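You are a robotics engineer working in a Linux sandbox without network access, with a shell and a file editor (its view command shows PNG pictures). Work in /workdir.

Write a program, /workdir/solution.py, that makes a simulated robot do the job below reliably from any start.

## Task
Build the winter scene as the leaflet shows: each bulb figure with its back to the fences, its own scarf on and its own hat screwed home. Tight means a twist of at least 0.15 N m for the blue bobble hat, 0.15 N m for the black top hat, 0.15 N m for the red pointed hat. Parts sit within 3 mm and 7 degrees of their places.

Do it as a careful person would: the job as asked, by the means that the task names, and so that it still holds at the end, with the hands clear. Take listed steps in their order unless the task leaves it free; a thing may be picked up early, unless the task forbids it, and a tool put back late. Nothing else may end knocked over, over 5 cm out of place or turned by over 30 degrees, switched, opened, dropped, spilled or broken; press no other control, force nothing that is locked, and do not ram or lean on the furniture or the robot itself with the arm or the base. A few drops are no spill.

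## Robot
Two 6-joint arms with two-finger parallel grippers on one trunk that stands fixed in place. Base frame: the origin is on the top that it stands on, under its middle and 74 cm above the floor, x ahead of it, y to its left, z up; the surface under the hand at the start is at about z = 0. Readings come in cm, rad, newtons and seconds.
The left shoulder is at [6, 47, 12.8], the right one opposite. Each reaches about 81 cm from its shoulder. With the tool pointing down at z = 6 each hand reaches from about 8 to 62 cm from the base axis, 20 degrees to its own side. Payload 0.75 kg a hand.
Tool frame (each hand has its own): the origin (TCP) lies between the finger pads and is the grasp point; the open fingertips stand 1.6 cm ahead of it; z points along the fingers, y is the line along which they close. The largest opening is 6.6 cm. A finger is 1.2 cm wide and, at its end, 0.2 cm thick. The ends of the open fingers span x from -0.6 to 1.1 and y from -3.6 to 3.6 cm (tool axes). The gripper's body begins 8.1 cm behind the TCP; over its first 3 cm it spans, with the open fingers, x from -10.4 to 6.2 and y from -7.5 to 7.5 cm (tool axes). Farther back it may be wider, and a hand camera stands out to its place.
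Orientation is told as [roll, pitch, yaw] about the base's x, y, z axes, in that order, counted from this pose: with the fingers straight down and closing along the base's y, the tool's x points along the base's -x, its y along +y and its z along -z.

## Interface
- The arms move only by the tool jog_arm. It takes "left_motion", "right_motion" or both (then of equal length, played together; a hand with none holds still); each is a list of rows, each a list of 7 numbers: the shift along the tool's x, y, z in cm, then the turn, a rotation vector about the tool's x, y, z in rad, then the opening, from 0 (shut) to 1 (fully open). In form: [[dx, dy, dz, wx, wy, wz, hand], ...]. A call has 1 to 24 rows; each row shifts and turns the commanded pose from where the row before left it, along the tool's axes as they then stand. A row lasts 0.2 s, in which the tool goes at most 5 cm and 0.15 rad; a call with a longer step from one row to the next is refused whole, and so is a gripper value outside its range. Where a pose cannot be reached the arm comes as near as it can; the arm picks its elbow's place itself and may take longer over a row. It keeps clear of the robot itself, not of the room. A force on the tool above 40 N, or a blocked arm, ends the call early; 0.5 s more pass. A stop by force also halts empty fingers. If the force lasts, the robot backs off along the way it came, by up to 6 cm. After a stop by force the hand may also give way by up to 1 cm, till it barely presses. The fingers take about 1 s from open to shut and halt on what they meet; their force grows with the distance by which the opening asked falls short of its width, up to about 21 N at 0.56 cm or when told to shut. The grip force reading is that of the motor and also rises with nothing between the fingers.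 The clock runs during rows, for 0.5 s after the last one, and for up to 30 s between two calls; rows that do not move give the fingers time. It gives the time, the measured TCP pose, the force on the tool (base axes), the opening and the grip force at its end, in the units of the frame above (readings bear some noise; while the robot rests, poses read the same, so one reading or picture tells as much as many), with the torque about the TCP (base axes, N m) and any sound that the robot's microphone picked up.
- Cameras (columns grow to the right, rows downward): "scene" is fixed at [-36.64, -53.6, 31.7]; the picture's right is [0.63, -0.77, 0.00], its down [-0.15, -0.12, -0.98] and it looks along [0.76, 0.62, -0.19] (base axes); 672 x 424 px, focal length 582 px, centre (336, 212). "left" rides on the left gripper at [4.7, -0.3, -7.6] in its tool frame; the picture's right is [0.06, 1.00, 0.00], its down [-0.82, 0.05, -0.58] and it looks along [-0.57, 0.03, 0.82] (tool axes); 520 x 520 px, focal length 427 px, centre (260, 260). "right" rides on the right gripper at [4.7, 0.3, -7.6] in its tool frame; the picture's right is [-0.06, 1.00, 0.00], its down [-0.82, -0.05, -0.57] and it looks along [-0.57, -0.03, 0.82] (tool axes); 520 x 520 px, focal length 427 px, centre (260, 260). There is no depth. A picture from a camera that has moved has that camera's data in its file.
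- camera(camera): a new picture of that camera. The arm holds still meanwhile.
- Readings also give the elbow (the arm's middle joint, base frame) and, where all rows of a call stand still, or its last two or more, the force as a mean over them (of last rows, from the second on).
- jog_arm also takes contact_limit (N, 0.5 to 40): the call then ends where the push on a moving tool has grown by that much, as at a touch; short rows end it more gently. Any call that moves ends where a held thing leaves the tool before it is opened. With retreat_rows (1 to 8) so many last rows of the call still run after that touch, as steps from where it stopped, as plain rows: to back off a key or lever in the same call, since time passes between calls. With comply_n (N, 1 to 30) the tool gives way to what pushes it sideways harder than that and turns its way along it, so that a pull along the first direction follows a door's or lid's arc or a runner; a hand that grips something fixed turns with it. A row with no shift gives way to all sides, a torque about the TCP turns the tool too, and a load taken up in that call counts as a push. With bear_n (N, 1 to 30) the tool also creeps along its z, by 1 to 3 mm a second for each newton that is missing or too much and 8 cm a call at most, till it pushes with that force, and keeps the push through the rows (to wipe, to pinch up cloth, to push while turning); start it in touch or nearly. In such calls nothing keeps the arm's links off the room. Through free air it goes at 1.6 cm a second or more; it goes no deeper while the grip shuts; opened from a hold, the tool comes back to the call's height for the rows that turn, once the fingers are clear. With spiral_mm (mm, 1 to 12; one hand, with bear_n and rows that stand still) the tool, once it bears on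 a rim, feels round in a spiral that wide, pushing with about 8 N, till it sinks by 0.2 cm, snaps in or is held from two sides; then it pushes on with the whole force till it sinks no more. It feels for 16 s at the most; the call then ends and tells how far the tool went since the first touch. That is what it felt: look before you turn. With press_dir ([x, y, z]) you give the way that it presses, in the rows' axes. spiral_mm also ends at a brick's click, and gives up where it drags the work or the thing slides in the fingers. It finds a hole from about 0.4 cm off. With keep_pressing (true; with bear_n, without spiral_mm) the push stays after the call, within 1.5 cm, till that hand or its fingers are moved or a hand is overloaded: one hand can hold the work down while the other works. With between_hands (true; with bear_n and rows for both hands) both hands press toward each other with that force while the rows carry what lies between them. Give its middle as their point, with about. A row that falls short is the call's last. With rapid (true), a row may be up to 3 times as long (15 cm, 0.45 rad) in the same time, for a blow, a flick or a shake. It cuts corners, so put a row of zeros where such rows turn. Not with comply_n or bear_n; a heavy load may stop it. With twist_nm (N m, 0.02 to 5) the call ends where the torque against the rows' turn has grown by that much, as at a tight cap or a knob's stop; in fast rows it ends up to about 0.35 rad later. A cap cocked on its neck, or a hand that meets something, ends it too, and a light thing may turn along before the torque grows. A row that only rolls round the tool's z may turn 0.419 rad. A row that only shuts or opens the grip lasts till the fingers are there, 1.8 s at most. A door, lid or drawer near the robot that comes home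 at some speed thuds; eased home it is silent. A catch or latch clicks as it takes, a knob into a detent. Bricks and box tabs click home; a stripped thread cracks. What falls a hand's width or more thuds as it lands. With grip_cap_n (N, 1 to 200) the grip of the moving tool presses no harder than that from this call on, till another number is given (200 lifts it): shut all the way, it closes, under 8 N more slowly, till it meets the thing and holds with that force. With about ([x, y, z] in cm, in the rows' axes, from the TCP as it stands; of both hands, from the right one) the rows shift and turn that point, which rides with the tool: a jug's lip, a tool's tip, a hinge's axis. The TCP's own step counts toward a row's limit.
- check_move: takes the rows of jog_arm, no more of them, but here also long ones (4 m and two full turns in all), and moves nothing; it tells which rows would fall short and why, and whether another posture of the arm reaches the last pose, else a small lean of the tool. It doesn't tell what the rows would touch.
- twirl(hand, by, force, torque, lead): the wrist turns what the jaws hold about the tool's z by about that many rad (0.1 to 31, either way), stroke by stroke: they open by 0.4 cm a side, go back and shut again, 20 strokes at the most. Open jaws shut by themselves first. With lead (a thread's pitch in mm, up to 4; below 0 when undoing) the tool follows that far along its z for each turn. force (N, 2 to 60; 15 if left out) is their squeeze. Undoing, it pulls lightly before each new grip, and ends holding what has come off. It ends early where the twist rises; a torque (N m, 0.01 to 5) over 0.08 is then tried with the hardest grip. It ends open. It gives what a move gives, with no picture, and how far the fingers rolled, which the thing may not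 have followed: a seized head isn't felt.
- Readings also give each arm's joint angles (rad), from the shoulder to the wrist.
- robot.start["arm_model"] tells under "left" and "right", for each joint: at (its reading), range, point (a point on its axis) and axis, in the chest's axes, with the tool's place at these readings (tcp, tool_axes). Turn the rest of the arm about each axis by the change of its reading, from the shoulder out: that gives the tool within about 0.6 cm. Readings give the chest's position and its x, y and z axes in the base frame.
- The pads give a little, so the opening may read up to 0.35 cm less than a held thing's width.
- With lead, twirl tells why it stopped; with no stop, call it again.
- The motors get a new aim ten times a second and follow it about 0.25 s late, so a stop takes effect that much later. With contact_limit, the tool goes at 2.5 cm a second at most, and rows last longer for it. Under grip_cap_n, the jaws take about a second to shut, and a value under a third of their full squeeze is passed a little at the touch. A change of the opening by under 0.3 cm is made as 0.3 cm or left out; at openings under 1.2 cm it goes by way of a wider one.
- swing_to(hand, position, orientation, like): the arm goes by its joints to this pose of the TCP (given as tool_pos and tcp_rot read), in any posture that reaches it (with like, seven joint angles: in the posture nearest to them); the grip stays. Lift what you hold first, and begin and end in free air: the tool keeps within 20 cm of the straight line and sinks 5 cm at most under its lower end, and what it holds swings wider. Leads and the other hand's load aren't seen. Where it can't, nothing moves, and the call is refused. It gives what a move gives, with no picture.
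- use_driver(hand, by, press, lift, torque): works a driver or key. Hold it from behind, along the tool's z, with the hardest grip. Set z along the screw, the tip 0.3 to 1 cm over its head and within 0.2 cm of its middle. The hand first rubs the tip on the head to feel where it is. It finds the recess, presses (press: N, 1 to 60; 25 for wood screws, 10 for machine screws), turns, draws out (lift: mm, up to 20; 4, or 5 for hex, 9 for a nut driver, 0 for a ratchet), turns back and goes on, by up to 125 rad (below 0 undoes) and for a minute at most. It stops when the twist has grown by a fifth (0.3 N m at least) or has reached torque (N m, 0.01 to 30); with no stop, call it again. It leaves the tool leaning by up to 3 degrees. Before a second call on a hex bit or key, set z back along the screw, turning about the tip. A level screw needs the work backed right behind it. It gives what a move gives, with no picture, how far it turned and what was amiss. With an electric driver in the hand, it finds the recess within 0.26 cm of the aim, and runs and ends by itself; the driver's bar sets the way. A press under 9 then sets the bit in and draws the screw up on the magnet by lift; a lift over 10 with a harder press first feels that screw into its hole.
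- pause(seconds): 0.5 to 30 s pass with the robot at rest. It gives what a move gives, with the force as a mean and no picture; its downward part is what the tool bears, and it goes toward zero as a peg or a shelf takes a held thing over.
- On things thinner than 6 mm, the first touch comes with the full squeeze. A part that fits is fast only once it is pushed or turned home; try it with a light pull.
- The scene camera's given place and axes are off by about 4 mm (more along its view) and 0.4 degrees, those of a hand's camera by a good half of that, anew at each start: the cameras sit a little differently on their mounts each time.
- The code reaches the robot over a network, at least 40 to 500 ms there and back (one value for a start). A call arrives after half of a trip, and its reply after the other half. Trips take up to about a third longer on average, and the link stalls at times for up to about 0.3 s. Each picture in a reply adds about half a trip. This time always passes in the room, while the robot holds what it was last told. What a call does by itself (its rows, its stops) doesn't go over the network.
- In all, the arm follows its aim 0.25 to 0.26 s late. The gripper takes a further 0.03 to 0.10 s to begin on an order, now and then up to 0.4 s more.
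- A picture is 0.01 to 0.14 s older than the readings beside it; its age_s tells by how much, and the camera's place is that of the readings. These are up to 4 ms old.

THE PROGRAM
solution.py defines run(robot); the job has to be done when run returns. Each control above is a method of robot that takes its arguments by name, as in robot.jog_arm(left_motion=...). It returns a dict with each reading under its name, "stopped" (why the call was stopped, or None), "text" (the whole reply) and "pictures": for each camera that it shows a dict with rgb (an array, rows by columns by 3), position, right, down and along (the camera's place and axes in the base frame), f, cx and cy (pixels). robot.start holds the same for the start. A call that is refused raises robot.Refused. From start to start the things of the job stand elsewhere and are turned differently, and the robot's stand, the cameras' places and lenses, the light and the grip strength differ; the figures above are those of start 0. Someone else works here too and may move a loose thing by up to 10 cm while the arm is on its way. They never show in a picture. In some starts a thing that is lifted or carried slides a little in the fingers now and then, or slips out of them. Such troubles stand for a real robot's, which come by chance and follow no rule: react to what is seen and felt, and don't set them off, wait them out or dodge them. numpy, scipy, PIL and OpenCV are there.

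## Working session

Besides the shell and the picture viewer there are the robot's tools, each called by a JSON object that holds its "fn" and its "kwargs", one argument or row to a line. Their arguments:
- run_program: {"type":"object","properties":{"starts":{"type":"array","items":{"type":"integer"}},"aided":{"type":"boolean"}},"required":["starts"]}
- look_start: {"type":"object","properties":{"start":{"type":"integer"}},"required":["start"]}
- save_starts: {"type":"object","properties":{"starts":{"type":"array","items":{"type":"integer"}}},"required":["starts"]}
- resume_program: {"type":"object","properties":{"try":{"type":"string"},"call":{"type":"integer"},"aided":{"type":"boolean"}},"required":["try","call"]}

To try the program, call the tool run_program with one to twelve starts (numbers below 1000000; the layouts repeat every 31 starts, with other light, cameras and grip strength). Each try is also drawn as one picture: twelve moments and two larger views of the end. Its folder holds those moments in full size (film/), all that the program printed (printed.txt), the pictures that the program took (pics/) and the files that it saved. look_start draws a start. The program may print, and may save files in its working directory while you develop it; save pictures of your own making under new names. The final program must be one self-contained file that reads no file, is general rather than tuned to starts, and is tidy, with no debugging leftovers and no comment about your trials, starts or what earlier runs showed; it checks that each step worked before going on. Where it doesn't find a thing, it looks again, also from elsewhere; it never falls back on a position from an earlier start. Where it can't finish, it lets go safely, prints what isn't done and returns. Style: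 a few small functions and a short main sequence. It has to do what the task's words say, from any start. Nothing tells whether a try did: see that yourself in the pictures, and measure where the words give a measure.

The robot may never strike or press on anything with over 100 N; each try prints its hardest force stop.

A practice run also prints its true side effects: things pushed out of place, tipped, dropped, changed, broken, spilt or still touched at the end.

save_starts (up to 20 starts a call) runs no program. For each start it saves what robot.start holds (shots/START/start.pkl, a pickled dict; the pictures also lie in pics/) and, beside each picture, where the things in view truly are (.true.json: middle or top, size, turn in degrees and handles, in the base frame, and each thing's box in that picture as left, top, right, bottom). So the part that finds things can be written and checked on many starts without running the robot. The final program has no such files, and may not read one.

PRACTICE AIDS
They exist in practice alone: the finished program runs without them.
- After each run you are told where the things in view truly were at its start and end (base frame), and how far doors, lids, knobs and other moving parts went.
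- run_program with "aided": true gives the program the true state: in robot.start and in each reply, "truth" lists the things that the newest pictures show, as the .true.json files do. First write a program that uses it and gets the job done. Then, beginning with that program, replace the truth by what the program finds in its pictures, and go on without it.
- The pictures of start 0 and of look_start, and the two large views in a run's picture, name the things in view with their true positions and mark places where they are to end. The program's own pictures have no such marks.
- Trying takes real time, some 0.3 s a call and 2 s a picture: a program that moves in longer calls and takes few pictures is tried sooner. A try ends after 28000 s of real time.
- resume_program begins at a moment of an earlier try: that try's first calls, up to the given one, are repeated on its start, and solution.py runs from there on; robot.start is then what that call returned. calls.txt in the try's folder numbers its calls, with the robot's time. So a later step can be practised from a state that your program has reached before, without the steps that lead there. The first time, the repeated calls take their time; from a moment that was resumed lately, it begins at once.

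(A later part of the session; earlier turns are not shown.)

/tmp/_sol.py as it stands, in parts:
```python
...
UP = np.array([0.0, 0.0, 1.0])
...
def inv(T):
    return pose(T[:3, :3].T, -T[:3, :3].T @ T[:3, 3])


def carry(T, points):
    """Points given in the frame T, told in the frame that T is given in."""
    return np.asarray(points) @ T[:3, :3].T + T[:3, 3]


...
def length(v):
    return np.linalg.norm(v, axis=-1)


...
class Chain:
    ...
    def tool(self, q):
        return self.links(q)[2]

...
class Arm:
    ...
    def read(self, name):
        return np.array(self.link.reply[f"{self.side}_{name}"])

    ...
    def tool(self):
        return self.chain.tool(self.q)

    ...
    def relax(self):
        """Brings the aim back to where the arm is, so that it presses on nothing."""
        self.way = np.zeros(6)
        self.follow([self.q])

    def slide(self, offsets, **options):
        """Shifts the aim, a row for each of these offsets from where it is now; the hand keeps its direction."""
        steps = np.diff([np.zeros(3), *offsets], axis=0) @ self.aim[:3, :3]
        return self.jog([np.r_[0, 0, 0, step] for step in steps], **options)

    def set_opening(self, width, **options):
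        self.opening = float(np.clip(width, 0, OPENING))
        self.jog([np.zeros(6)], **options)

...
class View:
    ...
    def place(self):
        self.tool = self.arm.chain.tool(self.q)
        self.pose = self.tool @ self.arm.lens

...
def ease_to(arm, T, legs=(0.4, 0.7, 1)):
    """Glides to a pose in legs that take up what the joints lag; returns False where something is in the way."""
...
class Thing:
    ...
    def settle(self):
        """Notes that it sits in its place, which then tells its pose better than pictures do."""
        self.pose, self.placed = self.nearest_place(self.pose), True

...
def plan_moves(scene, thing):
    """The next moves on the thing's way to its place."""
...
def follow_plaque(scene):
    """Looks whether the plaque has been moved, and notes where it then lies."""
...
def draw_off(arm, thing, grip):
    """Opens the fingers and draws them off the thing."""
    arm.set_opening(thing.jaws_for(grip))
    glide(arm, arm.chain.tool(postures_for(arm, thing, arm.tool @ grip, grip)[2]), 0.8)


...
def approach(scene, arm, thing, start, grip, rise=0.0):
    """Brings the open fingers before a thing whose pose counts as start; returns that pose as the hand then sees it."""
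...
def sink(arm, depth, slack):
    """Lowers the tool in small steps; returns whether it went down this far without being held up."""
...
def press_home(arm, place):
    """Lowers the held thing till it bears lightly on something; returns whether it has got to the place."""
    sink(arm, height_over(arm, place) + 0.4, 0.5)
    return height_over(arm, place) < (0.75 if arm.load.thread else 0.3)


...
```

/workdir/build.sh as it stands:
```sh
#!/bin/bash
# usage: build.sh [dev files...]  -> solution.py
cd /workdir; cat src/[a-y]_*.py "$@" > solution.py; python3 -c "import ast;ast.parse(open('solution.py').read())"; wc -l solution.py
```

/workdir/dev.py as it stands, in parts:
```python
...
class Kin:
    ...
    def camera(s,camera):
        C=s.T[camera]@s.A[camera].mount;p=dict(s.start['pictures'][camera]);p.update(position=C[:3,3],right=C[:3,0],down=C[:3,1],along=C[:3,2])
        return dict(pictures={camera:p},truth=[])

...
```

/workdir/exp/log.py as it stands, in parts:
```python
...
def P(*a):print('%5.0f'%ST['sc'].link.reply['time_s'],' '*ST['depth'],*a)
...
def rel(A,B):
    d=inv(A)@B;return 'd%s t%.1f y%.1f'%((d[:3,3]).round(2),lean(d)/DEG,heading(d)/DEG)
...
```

{"fn": "run_program", "kwargs": {
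  "starts": [0,16,24,52],
  "aided": true
}}

```text
start 0: the program ran to its end; ended at 1843 s after 758 calls; force stops 0; side effects: none; picture: runs/043_start0/film.png
truly, at the start (base frame, cm): pale blue plaque middle [26.8, 6.3, 0.9], turned -8.0 degrees; penguin bulb middle [44.4, 37.1, 6.6], turned -89.0 degrees; yellow scarf ring middle [31.0, -30.3, 2.0], turned 90.0 degrees; snowman bulb middle [44.5, 29.6, 6.6], turned 1.0 degrees; red scarf ring middle [31.0, -14.7, 2.0], turned 90.0 degrees; elf bulb middle [44.3, 44.6, 6.6], turned -89.0 degrees; purple scarf ring middle [31.0, -22.5, 2.0], turned 90.0 degrees; wooden fir tree middle [35.2, 49.6, 4.9], turned 1.0 degrees; craft stick fence middle [28.4, 42.9, 4.0], turned -89.0 degrees; wooden fir tree middle [35.5, 29.0, 5.7], turned 91.0 degrees; craft stick fence middle [28.5, 30.9, 4.0], turned -89.0 degrees; blue bobble hat middle [48.2, -17.1, 3.1], turned -9.0 degrees; black top hat middle [23.2, -10.2, 2.2], turned 83.0 degrees; red pointed hat middle [42.3, -12.0, 2.2], turned 80.0 degrees; figure board middle [37.4, 37.1, 1.2], turned -89.0 degrees; hat board middle [37.0, -22.5, 0.8], turned -90.0 degrees
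truly, at the end (base frame, cm): pale blue plaque middle [29.8, 7.4, 0.9], turned -8.0 degrees; penguin bulb middle [44.4, 37.2, 6.6], turned -90.0 degrees; yellow scarf ring middle [31.0, -30.3, 2.0], turned 90.0 degrees; snowman bulb middle [44.4, 29.7, 6.6], turned 0.0 degrees; red scarf ring middle [31.0, -14.7, 2.0], turned 90.0 degrees; elf bulb middle [44.3, 44.7, 6.6], turned -90.0 degrees; purple scarf ring middle [31.0, -22.5, 2.0], turned 90.0 degrees; wooden fir tree middle [18.0, 13.1, 5.6], turned 70.0 degrees; craft stick fence middle [35.2, 11.9, 3.9], turned -8.0 degrees; wooden fir tree middle [42.7, 9.5, 5.6], turned 113.0 degrees; craft stick fence middle [25.8, 13.0, 3.9], turned -8.0 degrees; blue bobble hat middle [48.2, -17.1, 3.1], turned -9.0 degrees; black top hat middle [23.2, -10.2, 2.2], turned 83.0 degrees; red pointed hat middle [42.3, -12.0, 2.2], turned 80.0 degrees; yellow t-shirt middle [43.2, -46.9, 3.1], its own corners (two of the hem, then the upper outer ends) [[44.3, -50.1, 0.9], [45.0, -47.5, 0.1], [51.8, -41.1, 0.1], [33.2, -49.6, 0.2]], the middle of its top edge [41.5, -42.5, 0.2], 21% lying open; figure board middle [37.3, 37.1, 1.2], turned -90.0 degrees

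start 16: the program ran to its end; ended at 1091 s after 381 calls; force stops 0; side effects: none; picture: runs/043_start16/film.png
truly, at the start (base frame, cm): pale blue plaque middle [29.6, -3.6, 0.9], turned -147.0 degrees; penguin bulb middle [44.3, 28.5, 6.6], turned -91.0 degrees; yellow scarf ring middle [31.4, -40.0, 2.0], turned 91.0 degrees; snowman bulb middle [44.2, 21.0, 6.6], turned -1.0 degrees; red scarf ring middle [31.2, -24.4, 2.0], turned 91.0 degrees; elf bulb middle [44.5, 36.0, 6.6], turned -91.0 degrees; purple scarf ring middle [31.3, -32.2, 2.0], turned 91.0 degrees; wooden fir tree middle [37.3, 34.9, 5.7], turned 106.0 degrees; craft stick fence middle [28.5, 34.9, 4.0], turned -91.0 degrees; wooden fir tree middle [36.9, 26.0, 5.7], turned -151.0 degrees; craft stick fence middle [28.2, 22.9, 4.0], turned -91.0 degrees; blue bobble hat middle [48.7, -31.5, 3.1], turned 156.0 degrees; black top hat middle [41.6, -36.4, 2.5], turned -163.0 degrees; red pointed hat middle [39.3, -26.4, 2.2], turned 19.0 degrees; figure board middle [37.3, 28.7, 1.2], turned -91.0 degrees; hat board middle [37.3, -32.2, 0.8], turned -89.0 degrees
truly, at the end (base frame, cm): pale blue plaque middle [32.5, -4.5, 0.9], turned -147.0 degrees; penguin bulb middle [44.3, 28.5, 6.6], turned -91.0 degrees; yellow scarf ring middle [31.4, -40.0, 2.0], turned 91.0 degrees; snowman bulb middle [44.2, 21.0, 6.6], turned -1.0 degrees; red scarf ring middle [31.2, -24.4, 2.0], turned 91.0 degrees; elf bulb middle [44.5, 36.0, 6.6], turned -91.0 degrees; purple scarf ring middle [31.3, -32.2, 2.0], turned 91.0 degrees; wooden fir tree middle [33.9, 37.6, 3.9], turned 24.0 degrees; craft stick fence middle [28.3, 34.8, 4.0], turned -91.0 degrees; wooden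 fir tree middle [40.4, 32.5, 2.6], turned 149.0 degrees; craft stick fence middle [37.2, 19.0, 2.4], turned 89.0 degrees; blue bobble hat middle [48.7, -31.5, 3.1], turned 156.0 degrees; black top hat middle [41.6, -36.4, 2.5], turned -163.0 degrees; red pointed hat middle [39.3, -26.4, 2.2], turned 19.0 degrees; red tea towel middle [39.1, 53.6, 1.7], its own corners [[39.8, 44.3, 0.8], [22.1, 50.2, 0.9], [58.7, 54.6, 0.1], [38.8, 44.5, 0.1]], 37% lying open; yellow t-shirt middle [43.2, -56.9, 3.1], its own corners (two of the hem, then the upper outer ends) [[44.3, -60.1, 0.9], [45.0, -57.5, 0.1], [51.8, -51.1, 0.1], [33.2, -59.6, 0.2]], the middle of its top edge [41.5, -52.5, 0.2], 21% lying open

start 24: the program ran to its end; ended at 1810 s after 746 calls; force stops 0; side effects: none; picture: runs/043_start24/film.png
truly, at the start (base frame, cm): pale blue plaque middle [28.3, 4.7, 0.9], turned -168.0 degrees; penguin bulb middle [44.0, 37.5, 6.6], turned -90.0 degrees; yellow scarf ring middle [31.9, -31.4, 2.0], turned 95.0 degrees; snowman bulb middle [44.0, 30.0, 6.6], turned 0.0 degrees; red scarf ring middle [30.6, -15.8, 2.0], turned 95.0 degrees; elf bulb middle [44.1, 45.0, 6.6], turned -90.0 degrees; purple scarf ring middle [31.3, -23.6, 2.0], turned 95.0 degrees; wooden fir tree middle [39.9, 44.5, 2.6], turned -123.0 degrees; craft stick fence middle [28.0, 43.5, 4.0], turned -90.0 degrees; wooden fir tree middle [36.6, 34.2, 5.7], turned 68.0 degrees; craft stick fence middle [28.0, 31.5, 4.0], turned -90.0 degrees; blue bobble hat middle [39.6, -22.3, 3.1], turned -10.0 degrees; black top hat middle [38.6, -29.5, 2.5], turned 86.0 degrees; red pointed hat middle [46.8, -16.8, 2.2], turned -34.0 degrees; hat board middle [37.2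, -23.1, 0.8], turned -85.0 degrees; figure board middle [37.0, 37.5, 1.2], turned -90.0 degrees
truly, at the end (base frame, cm): pale blue plaque middle [31.1, 5.3, 0.9], turned -168.0 degrees; penguin bulb middle [43.9, 37.6, 6.6], turned -90.0 degrees; yellow scarf ring middle [31.9, -31.4, 2.0], turned 95.0 degrees; snowman bulb middle [43.9, 30.1, 6.6], turned 0.0 degrees; red scarf ring middle [30.6, -15.8, 2.0], turned 95.0 degrees; elf bulb middle [44.0, 45.1, 6.6], turned -90.0 degrees; purple scarf ring middle [31.3, -23.6, 2.0], turned 95.0 degrees; wooden fir tree middle [39.8, 44.6, 2.6], turned -121.0 degrees; craft stick fence middle [27.6, -0.5, 3.9], turned 12.0 degrees; wooden fir tree middle [44.2, 4.1, 5.6], turned -142.0 degrees; craft stick fence middle [36.8, 1.4, 3.9], turned -168.0 degrees; blue bobble hat middle [39.6, -22.3, 3.1], turned -10.0 degrees; black top hat middle [38.6, -29.5, 2.5], turned 86.0 degrees; red pointed hat middle [46.8, -16.8, 2.2], turned -34.0 degrees; yellow t-shirt middle [43.2, -46.9, 3.1], its own corners (two of the hem, then the upper outer ends) [[44.3, -50.1, 0.9], [45.0, -47.5, 0.1], [51.8, -41.1, 0.1], [33.2, -49.6, 0.2]], the middle of its top edge [41.5, -42.5, 0.2], 21% lying open; figure board middle [36.9, 37.6, 1.2], turned -90.0 degrees

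start 52: the program ran to its end; ended at 1208 s after 427 calls; force stops 0; side effects: none; picture: runs/043_start52/film.png
truly, at the start (base frame, cm): pale blue plaque middle [26.7, 11.1, 0.9], turned 164.0 degrees; penguin bulb middle [39.0, 42.5, 6.6], turned -90.0 degrees; yellow scarf ring middle [27.4, -24.7, 2.0], turned 93.0 degrees; snowman bulb middle [39.0, 35.0, 6.6], turned 0.0 degrees; red scarf ring middle [26.6, -9.1, 2.0], turned 93.0 degrees; elf bulb middle [39.0, 50.0, 6.6], turned -90.0 degrees; purple scarf ring middle [27.0, -16.9, 2.0], turned 93.0 degrees; wooden fir tree middle [31.6, 46.9, 5.7], turned 59.0 degrees; craft stick fence middle [23.0, 48.5, 4.0], turned -90.0 degrees; wooden fir tree middle [30.0, 34.5, 5.7], turned 90.0 degrees; craft stick fence middle [23.0, 36.5, 4.0], turned -90.0 degrees; blue bobble hat middle [35.4, -18.0, 3.1], turned 152.0 degrees; black top hat middle [44.9, -23.2, 2.5], turned -48.0 degrees; red pointed hat middle [39.9, -6.1, 2.2], turned 10.0 degrees; hat board middle [33.0, -16.6, 0.8], turned -87.0 degrees; winter scene leaflet middle [58.0, 12.5, 13.3], turned -90.0 degrees
truly, at the end (base frame, cm): pale blue plaque middle [26.7, 11.1, 0.9], turned 164.0 degrees; penguin bulb middle [39.0, 42.5, 6.6], turned -90.0 degrees; yellow scarf ring middle [27.4, -24.7, 2.0], turned 93.0 degrees; snowman bulb middle [39.0, 35.0, 6.6], turned 0.0 degrees; red scarf ring middle [26.6, -9.1, 2.0], turned 93.0 degrees; elf bulb middle [39.0, 50.0, 6.6], turned -90.0 degrees; purple scarf ring middle [27.0, -16.9, 2.0], turned 93.0 degrees; wooden fir tree middle [31.5, 46.9, 5.7], turned 59.0 degrees; craft stick fence middle [30.0, 5.2, 5.0], turned 163.0 degrees; wooden fir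 tree middle [30.1, 34.6, 5.7], turned 90.0 degrees; craft stick fence middle [15.1, 35.7, 0.4], turned 67.0 degrees; blue bobble hat middle [35.4, -18.0, 3.1], turned 152.0 degrees; black top hat middle [44.9, -23.2, 2.5], turned -48.0 degrees; red pointed hat middle [39.9, -6.1, 2.2], turned 10.0 degrees; yellow t-shirt middle [38.2, -41.9, 3.1], its own corners (two of the hem, then the upper outer ends) [[39.3, -45.1, 0.9], [40.0, -42.5, 0.1], [46.8, -36.1, 0.1], [28.2, -44.6, 0.2]], the middle of its top edge [36.5, -37.5, 0.2], 21% lying open; figure board middle [32.0, 42.5, 1.2], turned -90.0 degrees
```

```bash
cd /workdir && for s in 0 16 24 52; do echo "--- $s"; sed -n '/==/,$p' runs/043_start$s/out.txt | grep -E "==|DROP|plan|Trying|Stopped|Not done|Trace|Error|grasp|!!|VERD|NOT HOME|find" | grep -v "find.*\[[0-9]*, " | sed 's/  */ /g; s/cpu.*call/call/' | cut -c1-150; done
```

```text
--- 0
 288 == left fence 1 call103
 302 plan left p0 @[0. 0. 5.2] in
 327 grasp left 0.72 [-0.13 0. -0.09]
 332 DROP [26.84 22.1 21.73]
 334 !! ['heard: thud'] [(array([ 0.89, -0.13, 1.74, 0. , 1.52, 2.53]), array([27., 22., 22.]), array([-3.4, 3.2, -2.1]))] advance
Trying again: the left fence has slipped out of the fingers.
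 372 == right fence 1 call136
 382 plan left p0 @[0. 0. 5.2] in
 402 grasp left 0.72 [-0.06 0. 0.02]
 407 DROP [32.24 21.33 18.58]
Trying again: the right fence has slipped out of the fingers.
 447 == left fence 2 call167
 530 plan left p90 @[ 0.2 -0.5 4. ] [35. 0. 29.] right p70 @[-3.1 0. 5. ] [27. 0. 29.] left p0 @[0. 0. 5.2] in
 565 grasp left 4.6 [ 0.07 -0.11 0. ]
 606 grasp right 0.72 [ 0. 0. -0.06]
 655 grasp left 0.72 [-0.1 0. 0.02]
 720 == left fence 3 call275
 736 == right fence 2 call281
 803 plan left p90 @[0. 0.6 4. ] [27. 0. 29.] right p70 @[-3.1 0. 5. ] [27. 0. 29.] left p0 @[0. 0. 5.2] in
 825 grasp left 4.6 [-0.06 0.01 0. ]
 869 grasp right 0.72 [ 0.06 0. -0.01]
 919 grasp left 0.72 [-0.27 0. 0.22]
 982 == right fence 3 call385
 995 == left tree 1 call391
 1012 plan left p0 @[0. 0. 7.7] in
 1027 grasp left 2.26 [ 0.16 0. -0.04]
 1031 DROP [32.03 43.4 19.44]
 1032 !! ['heard: thud'] [(array([ 0.13, -0.31, 2.01, 0.03, 1.46, 0.05]), array([32., 43., 19.]), array([ 0.3, 0. , -4.2]))] advance
Trying again: the left tree has slipped out of the fingers.
 1071 == left fence 4 call422
 1088 plan left p0 @[0. 0. 5.2] in
 1104 grasp left 0.72 [-0.03 0. -0.12]
 1160 == left fence 5 call463
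 1172 plan left p0 @[0. 0. 5.2] in
 1189 grasp left 0.72 [ 0.07 0. -0.06]
 1242 == left fence 6 call503
 1254 == right fence 4 call508
 1283 plan left p0 @[0. 0. 5.2] in
 1306 grasp left 0.72 [-0.25 0. -0.22]
 1360 == right fence 5 call551
 1374 == right tree 1 call557
 1391 plan left p0 @[0. 0. 7.7] in
 1406 grasp left 2.26 [0.02 0. 0.01]
 1410 DROP [38.97 21.16 17.45]
 1411 !! ['heard: thud'] [(array([0.67, 0.21, 1.47, 0.01, 1.48, 0.97]), array([39., 21., 17.]), array([-5.1, 4. , -1.8]))] advance
Trying again: the right tree has slipped out of the fingers.
 1451 == left tree 2 call589
 1506 plan left p10 @[-0. 0. 7.7] in
 1521 grasp left 2.26 [0.02 0. 0.09]
 1584 == left tree 3 call648
 1598 == right tree 2 call654
 1650 plan left p0 @[0. 0. 7.7] in
 1665 grasp left 2.26 [ 0.08 0. -0.04]
 1785 == right tree 3 call739
Not done: penguin, snowman, elf, yellow scarf, red scarf, purple scarf, bobble hat, top hat, pointed hat.
 1842 VERDICT ['penguin 39.40 t0 y-82', 'snowman 29.21 t0 y8', 'elf 41.76 t0 y-82', 'yellow scarf 38.06 t0 y0', 'red scarf 20.13 t0 y0', 'purple scarf
--- 16
 328 == left fence 1 call129
 351 plan right p50 @[-1.4 0. 5. ] in
 374 grasp right 0.7 [0.07 0. 0.11]
 379 DROP [36.25 1.71 20.69]
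 380 !! ['heard: thud'] [(array([ 0.89, 0.34, 1.43, 0.63, 0.79, -1.01]), array([36., 2., 21.]), array([4.5, 7.3, 0.7]))] advance
Trying again: the left fence has slipped out of the fingers.
 417 == right fence 1 call165
Trying again: there is no way to bring the right fence to its place.
 468 == left fence 2 call181
Trying again: there is no way to bring the left fence to its place.
 606 == right fence 2 call224
Trying again: there is no way to bring the right fence to its place.
 659 == left fence 3 call242
Trying again: there is no way to bring the left fence to its place.
 714 == right fence 3 call261
Trying again: there is no way to bring the right fence to its place.
 765 == left fence 4 call277
Trying again: there is no way to bring the left fence to its place.
 818 == right fence 4 call295
Trying again: there is no way to bring the right fence to its place.
 867 == left fence 5 call311
Trying again: there is no way to bring the left fence to its place.
 920 == right fence 5 call328
Trying again: there is no way to bring the right fence to its place.
 977 == left fence 6 call345
Trying again: there is no way to bring the left fence to its place.
 1032 == right fence 6 call363
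Trying again: there is no way to bring the right fence to its place.
Not done: penguin, snowman, elf, yellow scarf, red scarf, purple scarf, bobble hat, top hat, pointed hat, left fence, right fence, left tree, right tr
 1090 VERDICT ['penguin 26.39 t0 y56', 'snowman 26.66 t0 y146', 'elf 47.93 t0 y56', 'yellow scarf 43.67 t0 y0', 'red scarf 22.90 t0 y0', 'purple scarf
--- 24
 259 == left fence 1 call104
 294 plan left p0 @[0. 0. 5.2] in
 318 grasp left 0.68 [-0.01 0. -0.02]
 324 DROP [34.24 13.23 21.3 ]
 326 !! ['heard: thud, thud'] [(array([ 0.88, 0.29, 1.24, -0.04, 1.63, 2.46]), array([34., 13., 21.]), array([-3.1, 3.9, -2.5]))] advance
Trying again: the left fence has slipped out of the fingers.
 357 == right fence 1 call139
 366 plan left p0 @[0. 0. 5.2] in
 385 grasp left 0.68 [-0.06 0. -0.08]
 389 DROP [27.72 15.02 18.49]
 391 !! ['heard: thud'] [(array([ 1.01, 0.08, 1.62, -0.09, 1.42, 2.59]), array([28., 15., 19.]), array([ 2.9, -3.4, 1.4]))] advance
Trying again: the right fence has slipped out of the fingers.
 424 == left fence 2 call169
 502 plan left p90 @[ 0.4 -0.4 4. ] [34. 22. 4.]
 528 grasp left 4.6 [-0.01 0.1 0. ]
 564 == left fence 3 call224
 578 plan right p40 @[-0. 0. 5.1] in
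 603 grasp right 0.68 [ 0.12 0. -0.05]
 672 == left fence 4 call274
 682 == right fence 2 call278
 825 find right fence 20 m0.68(l0.17 s0.51 n817) Terr[-0.24 -0.03 0.2 ] tilt 70/69
 869 plan left p90 @[ 0.1 -0.5 4. ] [35. 0. 29.] right p70 @[-3.1 0. 5. ] [35. 0. 29.] left p0 @[0. 0. 5.2] in
 900 grasp left 4.6 [ 0.21 -0.63 0. ]
 940 grasp right 0.72 [0.1 0. 0.06]
 981 grasp left 0.68 [ 0.16 0. -0.18]
 1056 == right fence 3 call440
 1065 == left tree 1 call444
 1158 plan left p70 @[-0. 0. 7.7] in
 1172 grasp left 2.24 [ 0.1 0. -0.01]
 1176 DROP [40.07 20.31 18.99]
 1178 !! ['heard: thud'] [(array([ 0.85, 0.52, 1.06, -0.46, 1.97, -0.91]), array([40., 20., 19.]), array([-1.8, 1.7, -1.2]))] advance
Trying again: the left tree has slipped out of the fingers.
 1210 == right tree 1 call503
Trying again: there is no way to bring the right tree to its place.
 1263 == left tree 2 call521
 1323 plan left p120 @[-0. 0. 3.4] [35. 0. 29.] right p30 @[0. 0. 7.7] in
 1341 grasp left 3.8 [0.12 0. 0.01]
 1380 grasp right 2.24 [0.06 0. 0.09]
 1527 == left tree 3 call653
 1536 == right tree 2 call657
Trying again: there is no way to bring the right tree to its place.
 1585 == right tree 3 call675
Trying again: there is no way to bring the right tree to its place.
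 1638 == right tree 4 call692
Trying again: there is no way to bring the right tree to its place.
 1691 == right tree 5 call710
Trying again: there is no way to bring the right tree to its place.
 1743 == right tree 6 call727
Trying again: there is no way to bring the right tree to its place.
Not done: penguin, snowman, elf, yellow scarf, red scarf, purple scarf, bobble hat, top hat, pointed hat, right tree.
 1810 VERDICT ['penguin 28.07 t0 y78', 'snowman 25.80 t0 y168', 'elf 44.86 t0 y78', 'yellow scarf 42.32 t0 y0', 'red scarf 24.44 t0 y0', 'purple scarf
--- 52
 232 == left fence 1 call97
 301 plan left p20 @[0. 0. 5.2] in
 326 grasp left 0.72 [-0.05 0. -0.11]
 334 DROP [27.78 18.1 21. ]
 335 !! ['heard: thud'] [(array([ 0.81, -0.16, 1.84, 0.26, 1.19, -0.92]), array([28., 18., 21.]), array([-1.1, -0.3, 1.6]))] advance
Trying again: the left fence has slipped out of the fingers.
 369 == right fence 1 call134
 414 plan left p10 @[-0. 0. 5.2] in
 437 grasp left 0.72 [-0.05 0. -0. ]
 441 DROP [21.48 21.93 18.72]
 442 !! ['heard: thud'] [(array([ 1.06, -0.11, 1.84, -0.04, 1.54, 2.56]), array([21., 22., 19.]), array([-1.8, 4.6, -2.1]))] advance
 443 !! ['heard: thud'] [(array([ 1.06, -0.11, 1.84, -0.04, 1.54, 2.56]), array([21., 22., 19.]), array([-1.4, 4.1, -2.4]))] advance
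Trying again: the right fence has slipped out of the fingers.
 475 == left fence 2 call172
 531 plan left p50 @[-3.1 0. 5. ] [27. 0. 29.] right p10 @[0. 0. 5.2] in
 552 grasp left 0.72 [0.07 0. 0.12]
 618 grasp right 0.72 [0.03 0. 0.04]
 747 == left fence 3 call292
 761 == right fence 2 call298
Trying again: there is no way to bring the right fence to its place.
 863 == right fence 3 call333
 900 !! [" row 3 (row 3: the arm would meet the robot's body; short by 0.6 cm and 0.07 rad)"] [(array([-1.14, -0.36, 2.06, 0.19, 2.05, -2.02]), array(
Trying again: there is no way to bring the right fence to its place.
 948 == right fence 4 call356
 984 !! [" row 3 (row 3: the arm would meet the robot's body; short by 0.3 cm and 0.052 rad)"] [(array([-1.14, -0.39, 2.05, 0.19, 2.06, -2.05]), array
Trying again: there is no way to bring the right fence to its place.
 1032 == right fence 5 call379
 1068 !! [" row 4 (row 4: the arm would meet the robot's body; short by 1.2 cm and 0.14 rad)"] [(array([-1.14, -0.39, 2.04, 0.19, 2.06, -2.05]), array
Trying again: there is no way to bring the right fence to its place.
 1116 == right fence 6 call402
 1152 !! [" row 3 (row 3: the arm would meet the robot's body; short by 0.4 cm and 0.052 rad)"] [(array([-1.14, -0.38, 2.04, 0.19, 2.06, -2.04]), arra
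Trying again: there is no way to bring the right fence to its place.
Not done: penguin, snowman, elf, yellow scarf, red scarf, purple scarf, bobble hat, top hat, pointed hat, right fence, left tree, right tree.
 1208 VERDICT ['penguin 31.32 t0 y106', 'snowman 24.14 t0 y-164', 'elf 39.30 t0 y106', 'yellow scarf 37.44 t0 y0', 'red scarf 23.54 t0 y0', 'purple sc
```

```bash
cd /workdir && sed -n '/== left fence 2/,/== right fence 3/p' runs/043_start52/out.txt | sed 's/  */ /g' | cut -c1-170; grep "near left fence" runs/043_start52/out.txt| sed 's/  */ /g' | cut -c1-170; echo; sed -n '/== left fence 3/,/== right tree 1/p' runs/043_start0/out.txt | grep -E "==|near|home" | sed 's/  */ /g' | cut -c1-170
```

```text
 475 == left fence 2 cpu174 real497 mem417 call172
 515 find left fence [59, 60, 61, 62, 63, 64, 65, 66] m0.88(l0.25 s0.63 n884) Terr[-0.42 -0.19 -1.03] tilt 21/160
 531 near [67, 68] m0.76(l0.19 s0.57 n363) Terr[-0.42 -0.19 -0.97] tilt 21/160 
 531 find left fence [67, 68] m0.40(l0.10 s0.30 n162) Terr[ 0.54 -0.78 -0.97] tilt 0/160
 531 plan left p50 @[-3.1 0. 5. ] [27. 0. 29.] right p10 @[0. 0. 5.2] in
 547 last 69 m0.17(l-0.15 s0.48 n102) [0.07 0.06 0. ] Terr[-0.35 -0.12 -0.97] tilt 21/160
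 552 grasp left 0.72 [0.07 0. 0.12]
 554 hand_over
 576 load [70, 71, 72] s0.37 n234 d[ 0.06 0.05 -0.24] t0.1 y0.9 Tmm[ -4.8 -3.3 -11.9] tilt 20/160 yaw0
 594 load [70, 71, 73, 74, 75] s0.39 n453 d[ 0.06 0.07 -0.14] t1.4 y0.5 Tmm[ -3.9 -4.3 -11.8] tilt 20/160 yaw-0
 612 last 76 m0.48(l0.06 s0.60 n106) [-0.05 -0.16 -0.04] Terr[ 0.44 0.38 -1.33] tilt 20/161
 618 grasp right 0.72 [0.03 0. 0.04]
 640 ease True [ 0.25 -0.12 -0.97]
 655 base s0.95 n252 d[-0.01 0. 0.02] t0.0 y-0.1
 655 load [78, 79, 80] s0.55 n381 d[0.02 0.1 0.32] t0.6 y-0.2 Tmm[ -0.9 -0.3 -10.6] tilt 1/179 yaw0
 670 lineup 15s d[0.01 0.01 0.16] t0.9 y0.4
 674 BLOCKED d[ 0.01 -0.17 1.21] t0.7 y0.3
 692 base s0.92 n216 d[ 0. -0.01 -0.01] t0.0 y-0.0
 692 load [81, 82, 83] s0.53 n384 d[ 0. -0.03 -0.02] t0.3 y0.1 Tmm[ -0.4 -0.8 -10.9] tilt 1/179 yaw0
 732 lineup 40s d[-0.07 -0.21 0.43] t0.9 y-0.1
 743 home d[-0.09 -0.29 -0.01] t1.2 y-0.3 [1.4 6.5 7. ] 0.72
 747 == left fence 3 cpu208 real678 mem417 call292
 761 near [84, 85] m0.85(l0.21 s0.64 n392) Terr[ 0.02 0.07 -1.1 ] tilt 0/180 | d[-0.1 -0.3 -0.02] t0.0 y-0.3
 761 find left fence [84, 85] m0.61(l0.19 s0.43 n258) Terr[-0.29 0.07 -1.18] tilt 0/180
 761 == right fence 2 cpu214 real694 mem417 call298
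 801 find right fence [86, 87, 88, 89, 90, 91, 92, 93] m0.75(l0.21 s0.54 n703) Terr[-0.07 -0.02 -0.01] tilt 92/90
 818 near [94, 95] m0.78(l0.22 s0.56 n379) Terr[-0.05 -0.06 0.09] tilt 90/90 
 818 find right fence [94, 95] m0.77(l0.22 s0.55 n375) Terr[-0.05 -0.06 0.1 ] tilt 90/90
Trying again: there is no way to bring the right fence to its place.
 839 review
 863 near left fence [97, 98, 99, 100] m0.85(l0.21 s0.64 n418) Terr[ 0.04 0.08 -1.01] tilt 0/180 | d[-0.11 -0.32 0.07] t0.0 y-0.1
 863 == right fence 3 cpu241 real767 mem417 call333
 863 near left fence [97, 98, 99, 100] m0.85(l0.21 s0.64 n418) Terr[ 0.04 0.08 -1.01] tilt 0/180 | d[-0.11 -0.32 0.07] t0.0 y-0.1
 948 near left fence [106, 107, 108, 109] m0.86(l0.21 s0.65 n416) Terr[ 0.03 0.07 -1.02] tilt 0/180 | d[-0.11 -0.31 0.06] t0.0 y-0.1
 1032 near left fence [115, 116, 117, 118] m0.90(l0.23 s0.67 n433) Terr[ 0.03 0.04 -1.08] tilt 0/180 | d[-0.11 -0.28 0. ] t0.0 y-0.0
 1116 near left fence [124, 125, 126, 127] m0.85(l0.21 s0.64 n417) Terr[ 0.04 0.07 -1.03] tilt 0/180 | d[-0.12 -0.31 0.05] t0.0 y-0.1
 1200 near left fence [133, 134, 135, 136] m0.89(l0.22 s0.67 n436) Terr[ 0.04 0.08 -1.01] tilt 0/180 | d[-0.12 -0.32 0.07] t0.0 y-0.1

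 720 == left fence 3 cpu190 real627 mem417 call275
 736 near [80, 81] m0.99(l0.28 s0.71 n466) Terr[ 0.03 -0.04 0.08] tilt 4/4 yaw-1 | d[ 0.11 -0.08 0.09] t4.4 y0.1
 736 == right fence 2 cpu194 real638 mem417 call281
 803 near [90, 91] m0.92(l0.17 s0.74 n522) Terr[ 0.16 -0.04 0.04] tilt 90/90 
 978 home d[ 0.06 -0.16 -0.02] t1.2 y-0.3 [-1.2 0.1 14.5] 0.72
 982 == right fence 3 cpu226 real790 mem417 call385
 995 near [105, 106] m0.77(l0.17 s0.60 n390) Terr[-0.04 -0.06 -0.01] tilt 4/5 yaw-0 | d[ 0.06 -0.15 0.01] t4.3 y0.2
 995 == left tree 1 cpu234 real806 mem417 call391
 1012 near [107, 108] m1.15(l0.47 s0.68 n209) Terr[ 0.24 -0.06 0.14] tilt 0/0 
 1071 near left fence [111, 112, 113, 114] m0.89(l0.23 s0.66 n596) Terr[-0.01 0.07 0.08] tilt 7/7 yaw-1 | d[ 0.03 -0.09 0.12] t7.2 y-0.1
 1071 near right fence [111, 112, 113, 114] m0.87(l0.20 s0.67 n423) Terr[0.01 0.02 0.12] tilt 5/5 yaw-1 | d[ 0.1 -0.12 0.14] t5.1 y-0.2
 1071 == left fence 4 cpu246 real850 mem417 call422
 1088 near [115, 116] m0.95(l0.28 s0.67 n338) Terr[ 0.15 -0.06 -0. ] tilt 7/7 yaw-1 | d[ 0.2 -0.2 0.03] t7.3 y0.0
 1156 home d[ 0.03 -0.08 0.01] t1.3 y0.1 [-0.7 -1.8 15. ] 0.72
 1160 == left fence 5 cpu254 real898 mem417 call463
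 1172 near [122, 123] m1.01(l0.23 s0.78 n503) Terr[0.01 0.03 0.13] tilt 5/5 yaw-1 | d[0.08 0.01 0.13] t4.8 y-0.1
 1237 home d[ 0.07 -0.14 0.02] t0.7 y-0.3 [-0.8 0.1 14.2] 0.72
 1242 == left fence 6 cpu264 real943 mem417 call503
 1254 near [129, 130] m0.98(l0.21 s0.76 n496) Terr[ 0.04 -0.02 0.1 ] tilt 0/0 yaw-1 | d[ 0.09 -0.02 0.1 ] t0.0 y-0.1
 1254 == right fence 4 cpu267 real951 mem417 call508
 1272 near [131, 132] m0.68(l0.10 s0.58 n354) Terr[ 0.05 -0.11 -0.01] tilt 5/6 yaw0 | d[ 0.14 -0.09 0. ] t5.5 y0.8
 1283 near [131, 132, 133] m0.79(l0.17 s0.62 n595) Terr[ 0.06 -0.08 0.09] tilt 6/6 yaw-1 | d[ 0.06 -0.08 0.11] t5.9 y0.1
 1355 home d[ 0.06 -0.1 0.02] t0.6 y0.2 [-0.9 0.9 10.3] 0.72
 1360 == right fence 5 cpu285 real1013 mem417 call551
 1374 near [139, 140] m0.79(l0.19 s0.61 n391) Terr[ 0.04 -0.09 0.02] tilt 4/4 yaw-0 | d[ 0.12 -0.11 0.04] t3.6 y0.6
 1374 == right tree 1 cpu293 real1029 mem417 call557
```

```bash
cd /workdir && cat > exp/release.py <<'E'

def _build(sc,_b=build):
    sc.steps=[sc.steps[3][:1]];_b(sc);th=sc.steps[0][0];rg=np.random.default_rng(1)
    m=plan_moves(sc,th)[-1];arm,grip=m.arm,m.grip;place=m.start
    approach(sc,arm,th,place,grip);res={}
    def tilt():
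        r=sc.link.robot.camera(camera=arm.side);t=[t for t in r['truth'] if 'fence' in t['name']]
        return min(t,key=lambda t:length(carry(ST['G'],t['centre'])-th.middle))['tilt']
    for k in range(60):
        v=k%5
        ease_to(arm,place@inv(grip),(.5,1,1));arm.set_opening(0);arm.grip,arm.load=grip,th
        arm.slide([UP*h for h in(.4,.8,1.0,1.0)]);e=rg.normal(size=3)*[.08,.08,0];arm.slide([e-.3*UP]*2)
        press_home(arm,place);h=rel(place,arm.tool@grip);f0=arm.read('force')[2];z0=arm.tool[2,3]
        arm.relax();arm.load=None
        if v==1:arm.slide([.3*UP]*2)
        if v==2:
            for _ in range(10):
                arm.slide([.1*UP])
                if arm.tool[2,3]>z0+.04:break
        f1=arm.read('force')[2];z1=arm.tool[2,3]-z0
        if v==4:arm.set_opening(0,grip_cap_n=2);arm.set_opening(1.3,grip_cap_n=200)
        arm.set_opening(2.5);z2=arm.tool[2,3]-z0;t1=tilt()
        if v==3:arm.set_opening(0);arm.set_opening(2.5)
        draw_off(arm,th,grip);t2=tilt();res.setdefault(v,[]).append((t1,t2))
        P('REL',v,h,'f%.0f %.0f z%.2f %.2f'%(f0,f1,z1,z2),t1,t2)
    for v in res:P('RES',v,res[v])
build=_build
E
./build.sh src/z_main.py exp/log.py exp/release.py
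```

```text
2449 solution.py
```

{"fn": "run_program", "kwargs": {
  "starts": [0,22],
  "aided": true
}}

```text
start 0: the program ran to its end; ended at 1786 s after 1219 calls; force stops 0; side effects: none; picture: runs/044_start0/film.png
truly, at the start (base frame, cm): pale blue plaque middle [26.8, 6.3, 0.9], turned -8.0 degrees; penguin bulb middle [44.4, 37.1, 6.6], turned -89.0 degrees; yellow scarf ring middle [31.0, -30.3, 2.0], turned 90.0 degrees; snowman bulb middle [44.5, 29.6, 6.6], turned 1.0 degrees; red scarf ring middle [31.0, -14.7, 2.0], turned 90.0 degrees; elf bulb middle [44.3, 44.6, 6.6], turned -89.0 degrees; purple scarf ring middle [31.0, -22.5, 2.0], turned 90.0 degrees; wooden fir tree middle [35.2, 49.6, 4.9], turned 1.0 degrees; craft stick fence middle [28.4, 42.9, 4.0], turned -89.0 degrees; wooden fir tree middle [35.5, 29.0, 5.7], turned 91.0 degrees; craft stick fence middle [28.5, 30.9, 4.0], turned -89.0 degrees; blue bobble hat middle [48.2, -17.1, 3.1], turned -9.0 degrees; black top hat middle [23.2, -10.2, 2.2], turned 83.0 degrees; red pointed hat middle [42.3, -12.0, 2.2], turned 80.0 degrees; figure board middle [37.4, 37.1, 1.2], turned -89.0 degrees; hat board middle [37.0, -22.5, 0.8], turned -90.0 degrees
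truly, at the end (base frame, cm): pale blue plaque middle [27.8, 8.1, 0.9], turned -8.0 degrees; penguin bulb middle [44.4, 37.1, 6.6], turned -89.0 degrees; yellow scarf ring middle [31.0, -30.3, 2.0], turned 90.0 degrees; snowman bulb middle [44.5, 29.6, 6.6], turned 1.0 degrees; red scarf ring middle [31.0, -14.7, 2.0], turned 90.0 degrees; elf bulb middle [44.3, 44.6, 6.6], turned -89.0 degrees; purple scarf ring middle [31.0, -22.5, 2.0], turned 90.0 degrees; wooden fir tree middle [35.2, 49.6, 4.9], turned 1.0 degrees; craft stick fence middle [23.9, 13.7, 3.9], turned 172.0 degrees; wooden fir tree middle [35.5, 29.0, 5.7], turned 91.0 degrees; craft stick fence middle [28.5, 30.9, 4.0], turned -89.0 degrees; blue bobble hat middle [48.2, -17.1, 3.1], turned -9.0 degrees; black top hat middle [23.2, -10.2, 2.2], turned 83.0 degrees; red pointed hat middle [42.3, -12.0, 2.2], turned 80.0 degrees; yellow t-shirt middle [43.2, -46.9, 3.1], its own corners (two of the hem, then the upper outer ends) [[44.3, -50.1, 0.9], [45.0, -47.5, 0.1], [51.8, -41.1, 0.1], [33.2, -49.6, 0.2]], the middle of its top edge [41.5, -42.5, 0.2], 21% lying open; figure board middle [37.4, 37.1, 1.2], turned -89.0 degrees

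start 22: the program ran to its end; ended at 1134 s after 615 calls; force stops 0; side effects: none; picture: runs/044_start22/film.png
truly, at the start (base frame, cm): pale blue plaque middle [26.6, 6.9, 0.9], turned -36.0 degrees; penguin bulb middle [49.4, 38.6, 6.6], turned 157.0 degrees; snowman bulb middle [46.8, 15.6, 2.6], turned -162.0 degrees; red scarf ring middle [31.0, -14.7, 2.0], turned 90.0 degrees; elf bulb middle [40.3, 49.0, 6.6], turned 100.0 degrees; purple scarf ring middle [31.0, -22.5, 2.0], turned 90.0 degrees; wooden fir tree middle [37.2, 37.0, 5.7], turned -85.0 degrees; craft stick fence middle [28.5, 45.6, 4.0], turned -91.0 degrees; wooden fir tree middle [35.4, 31.5, 5.7], turned 89.0 degrees; craft stick fence middle [28.4, 33.6, 4.0], turned -91.0 degrees; blue bobble hat middle [48.1, -16.0, 3.1], turned 76.0 degrees; black top hat middle [48.7, -30.2, 2.5], turned -46.0 degrees; red pointed hat middle [38.5, -14.1, 2.2], turned -167.0 degrees; hat board middle [37.0, -22.5, 0.8], turned -90.0 degrees; winter scene leaflet middle [63.0, 7.5, 13.3], turned -90.0 degrees; figure board middle [37.5, 39.5, 1.2], turned -91.0 degrees
truly, at the end (base frame, cm): pale blue plaque middle [25.1, 10.6, 0.9], turned -33.0 degrees; penguin bulb middle [49.3, 38.7, 6.6], turned 157.0 degrees; yellow scarf ring middle [31.0, -30.3, 2.0], turned 90.0 degrees; snowman bulb middle [46.8, 15.6, 2.6], turned -162.0 degrees; red scarf ring middle [31.0, -14.7, 2.0], turned 90.0 degrees; elf bulb middle [40.2, 49.0, 6.6], turned 100.0 degrees; purple scarf ring middle [31.0, -22.5, 2.0], turned 90.0 degrees; wooden fir tree middle [37.2, 37.0, 5.7], turned -84.0 degrees; craft stick fence middle [23.8, 17.4, 3.9], turned 146.0 degrees; wooden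 fir tree middle [35.3, 31.5, 5.7], turned 90.0 degrees; craft stick fence middle [28.4, 33.5, 4.0], turned -90.0 degrees; blue bobble hat middle [48.1, -16.0, 3.1], turned 76.0 degrees; black top hat middle [48.7, -30.2, 2.5], turned -46.0 degrees; red pointed hat middle [38.5, -14.1, 2.2], turned -167.0 degrees; yellow t-shirt middle [43.2, -46.9, 3.1], its own corners (two of the hem, then the upper outer ends) [[44.3, -50.1, 0.9], [45.0, -47.5, 0.1], [51.8, -41.1, 0.1], [33.2, -49.6, 0.2]], the middle of its top edge [41.5, -42.5, 0.2], 21% lying open; figure board middle [37.4, 39.5, 1.2], turned -90.0 degrees
```

```bash
cd /workdir && grep -h "RES\|Error" runs/044_*/out.txt; grep -h REL runs/044_start0/out.txt | head -20 | sed 's/  */ /g'
```

```text
 1776  RES 0 [(3, 3), (1, 0), (0, 0), (5, 5), (0, 0), (4, 4), (0, 0), (0, 0), (0, 0), (4, 4), (0, 0), (4, 4)]
 1776  RES 1 [(5, 5), (0, 0), (3, 3), (0, 0), (0, 0), (4, 4), (0, 0), (1, 0), (5, 5), (3, 3), (4, 4), (0, 0)]
 1776  RES 2 [(0, 0), (0, 0), (0, 0), (0, 0), (4, 4), (0, 0), (0, 0), (0, 0), (0, 0), (5, 5), (2, 2), (3, 3)]
 1776  RES 3 [(0, 0), (3, 0), (0, 0), (0, 0), (3, 4), (0, 2), (2, 2), (0, 0), (0, 0), (0, 2), (0, 0), (0, 0)]
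 1776  RES 4 [(0, 0), (0, 0), (0, 0), (0, 0), (0, 0), (0, 0), (5, 5), (0, 0), (0, 0), (0, 0), (0, 0), (0, 0)]
 529 REL 0 d[-0.22 0.24 -0.24] t0.7 y-0.1 f6 -2 z0.01 0.03 3 3
 549 REL 1 d[-0.33 0.2 -0.13] t0.7 y0.0 f6 -4 z0.02 0.04 5 5
 572 REL 2 d[0.15 0.03 0.42] t0.4 y0.1 f5 -5 z0.06 0.09 0 0
 594 REL 3 d[ 0.12 0.29 -0.02] t0.5 y-0.1 f3 0 z-0.02 -0.02 0 0
 616 REL 4 d[-0.08 0.39 -0.21] t0.9 y0.3 f8 0 z0.00 0.01 0 0
 635 REL 0 d[-0.17 0.24 0.41] t0.3 y-0.4 f3 -2 z-0.02 -0.00 1 0
 655 REL 1 d[-0.17 0.35 -0.1 ] t0.9 y0.2 f3 -3 z-0.01 0.03 0 0
 679 REL 2 d[0.14 0.13 0.45] t0.5 y0.1 f3 -4 z0.05 0.08 0 0
 701 REL 3 d[-0.17 0.28 -0.02] t0.8 y0.4 f5 -2 z-0.01 0.00 3 0
 723 REL 4 d[-0.11 0.31 -0.09] t0.6 y0.7 f5 -0 z-0.01 0.03 0 0
 742 REL 0 d[-0.22 0.35 -0.06] t0.9 y0.3 f3 -2 z-0.01 0.01 0 0
 762 REL 1 d[-0.03 0.34 -0.09] t0.6 y0.4 f6 -4 z-0.00 0.04 3 3
 784 REL 2 d[0.24 0.06 0.45] t0.4 y0.7 f4 -4 z0.07 0.09 0 0
 806 REL 3 d[-0.15 0.34 -0.18] t0.7 y-0.4 f4 -1 z-0.01 0.01 0 0
 828 REL 4 d[-0.38 0.26 -0.1 ] t0.9 y0.2 f4 -1 z-0.03 -0.00 0 0
 847 REL 0 d[0.16 0.04 0.54] t0.4 y0.5 f6 -0 z-0.01 -0.01 5 5
 868 REL 1 d[-0.08 0.27 -0.08] t0.6 y-0.2 f8 -4 z0.01 0.02 0 0
 890 REL 2 d[-0.07 0.26 -0.13] t0.5 y-0.2 f5 -5 z0.05 0.07 0 0
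 912 REL 3 d[-0.33 0.64 0.03] t1.7 y0.2 f3 -3 z-0.01 -0.00 0 0
 934 REL 4 d[ 0.03 0.56 -0.13] t1.0 y0.0 f3 -2 z0.00 0.06 0 0
```

```bash
cd /workdir && grep -h -A30 "== left fence 1" runs/044_start22/out.txt | grep -v "final" | sed 's/  */ /g' | cut -c1-120 | tail -22;  grep -h REL runs/044_start22/out.txt | awk '{print $3, $(NF-1),$NF}' | sort | awk '{a[$1]=a[$1]" "$2"/"$3} END{for(k in a)print k,a[k]}'; grep -h "Stopped\|Error" runs/044_start22/out.txt
```

```text
 366 grasp left 0.7 [-0.04 0. 0.13]
 399 base s0.99 n233 d[ 0.18 -0.08 -0. ] t0.0 y0.5
 399 load [45, 46, 47] s0.69 n488 d[ 0.13 -0.04 0.04] t1.0 y-0.3 Tmm[-0.9 0.6 0.7] tilt 1/0 yaw0
 416 lineup 17s d[-0.05 0.02 -0.06] t0.2 y0.1
 429 home d[ 0.07 -0.06 0.02] t0.3 y0.2 [ 0.4 -1.8 13.9] 0.7
 434 == left fence 2 cpu109 real279 mem416 call152
 446 near [48, 49] m0.94(l0.20 s0.75 n482) Terr[-0.04 0.02 0.15] tilt 0/0 yaw0 | d[-0.01 0.02 0.15] t0.0 y0.5
 446 find left fence [48, 49] m0.97(l0.23 s0.74 n471) Terr[-0.04 0.02 0.14] tilt 0/0 yaw0
 446 review
 476 near left fence [51, 52, 53, 54] m0.89(l0.21 s0.68 n649) Terr[-0.05 0. 0.15] tilt 0/0 yaw0 | d[0. 0. 0.15] t0.0 y0.
 476 plan left p0 @[0. 0. 5.2] in
 488 last 55 m0.90(l0.20 s0.80 n133) [-0. -0.08 0.01] Terr[-0.05 -0.08 0.01] tilt 0/0 yaw-0
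 504 NOT HOME d[0.09 0.02 0.51] t0.6 y0.4 [-1.1 0.4 3.5] 0.7
 510 REL 0 d[0.09 0.02 0.51] t0.6 y0.4 f4 -2 z-0.02 -0.02 0 0
 527 home d[ 0.01 -0.04 0.23] t0.3 y0.3 [-0.7 1.2 6.2] 0.7
 534 REL 1 d[ 0.01 -0.04 0.23] t0.3 y0.3 f6 -2 z-0.02 0.02 0 0
 549 NOT HOME d[ 0.09 -0.05 0.43] t0.4 y-0.9 [-0.5 -0.7 5. ] 0.7
 563 REL 2 d[ 0.09 -0.05 0.43] t0.4 y-0.9 f5 -5 z0.06 0.15 0 0
 578 home d[-0.49 0.22 -0.03] t1.0 y0.0 [-1. 0.3 4.6] 0.7
 588 REL 3 d[-0.49 0.22 -0.03] t1.0 y0.0 f5 -2 z-0.02 -0.01 0 0
 603 NOT HOME d[0.04 0.1 0.35] t0.5 y-0.6 [0. 1.4 4.3] 0.7
 613 REL 4 d[0.04 0.1 0.35] t0.5 y-0.6 f4 3 z-0.04 -0.06 0 0
0  0/0 0/0 0/0 0/0 0/0 0/0
1  0/0 0/0 0/0 0/0 0/0
2  0/0 0/0 0/0 0/0 0/0
3  0/0 0/0 0/0 0/0 0/0
4  0/0 0/0 0/0 0/0 0/0
Stopped: the left fence has slipped out of the fingers.
```

```bash
cd /workdir && cat > exp/release.py <<'E'

def _build(sc,_b=build):
    sc.steps=[sc.steps[3][:1]];_b(sc);th=sc.steps[0][0];rg=np.random.default_rng(1);res={}
    def tilt():
        r=sc.link.robot.camera(camera=arm.side);t=[t for t in r['truth'] if 'fence' in t['name']]
        return min(t,key=lambda t:length(carry(ST['G'],t['centre'])-th.middle))['tilt']
    for k in range(64):
        v=k%4
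        if k%16==0:
            if k:follow_plaque(sc)
            th.settle();m=plan_moves(sc,th)[-1];arm,grip=m.arm,m.grip;place=approach(sc,arm,th,m.start,grip)
        ease_to(arm,place@inv(grip),(.6,1,1));arm.set_opening(0,grip_cap_n=200);arm.grip,arm.load=grip,th
        sink(arm,.4,.5);h=rel(place,arm.tool@grip);f0=arm.read('force')[2];z0=arm.tool[2,3]
        arm.relax();arm.load=None;g0=arm.read('grip_force');t0=sc.link.reply['time_s']
        if v:arm.set_opening(0,grip_cap_n=2 if v==1 else 1)
        g1=arm.read('grip_force'),arm.width,sc.link.reply['time_s']-t0
        if v==1:arm.set_opening(1.3,grip_cap_n=200)
        if v==3:arm.set_opening(1.3)
        arm.set_opening(2.5);t1=tilt();res.setdefault(v,[]).append(t1)
        P('REL',v,h,'f%.0f'%f0,g0,'%.1f %.2f %.1f'%g1,t1)
    for v in res:P('RES',v,res[v])
build=_build
E
./build.sh src/z_main.py exp/log.py exp/release.py
```

```text
2444 solution.py
```

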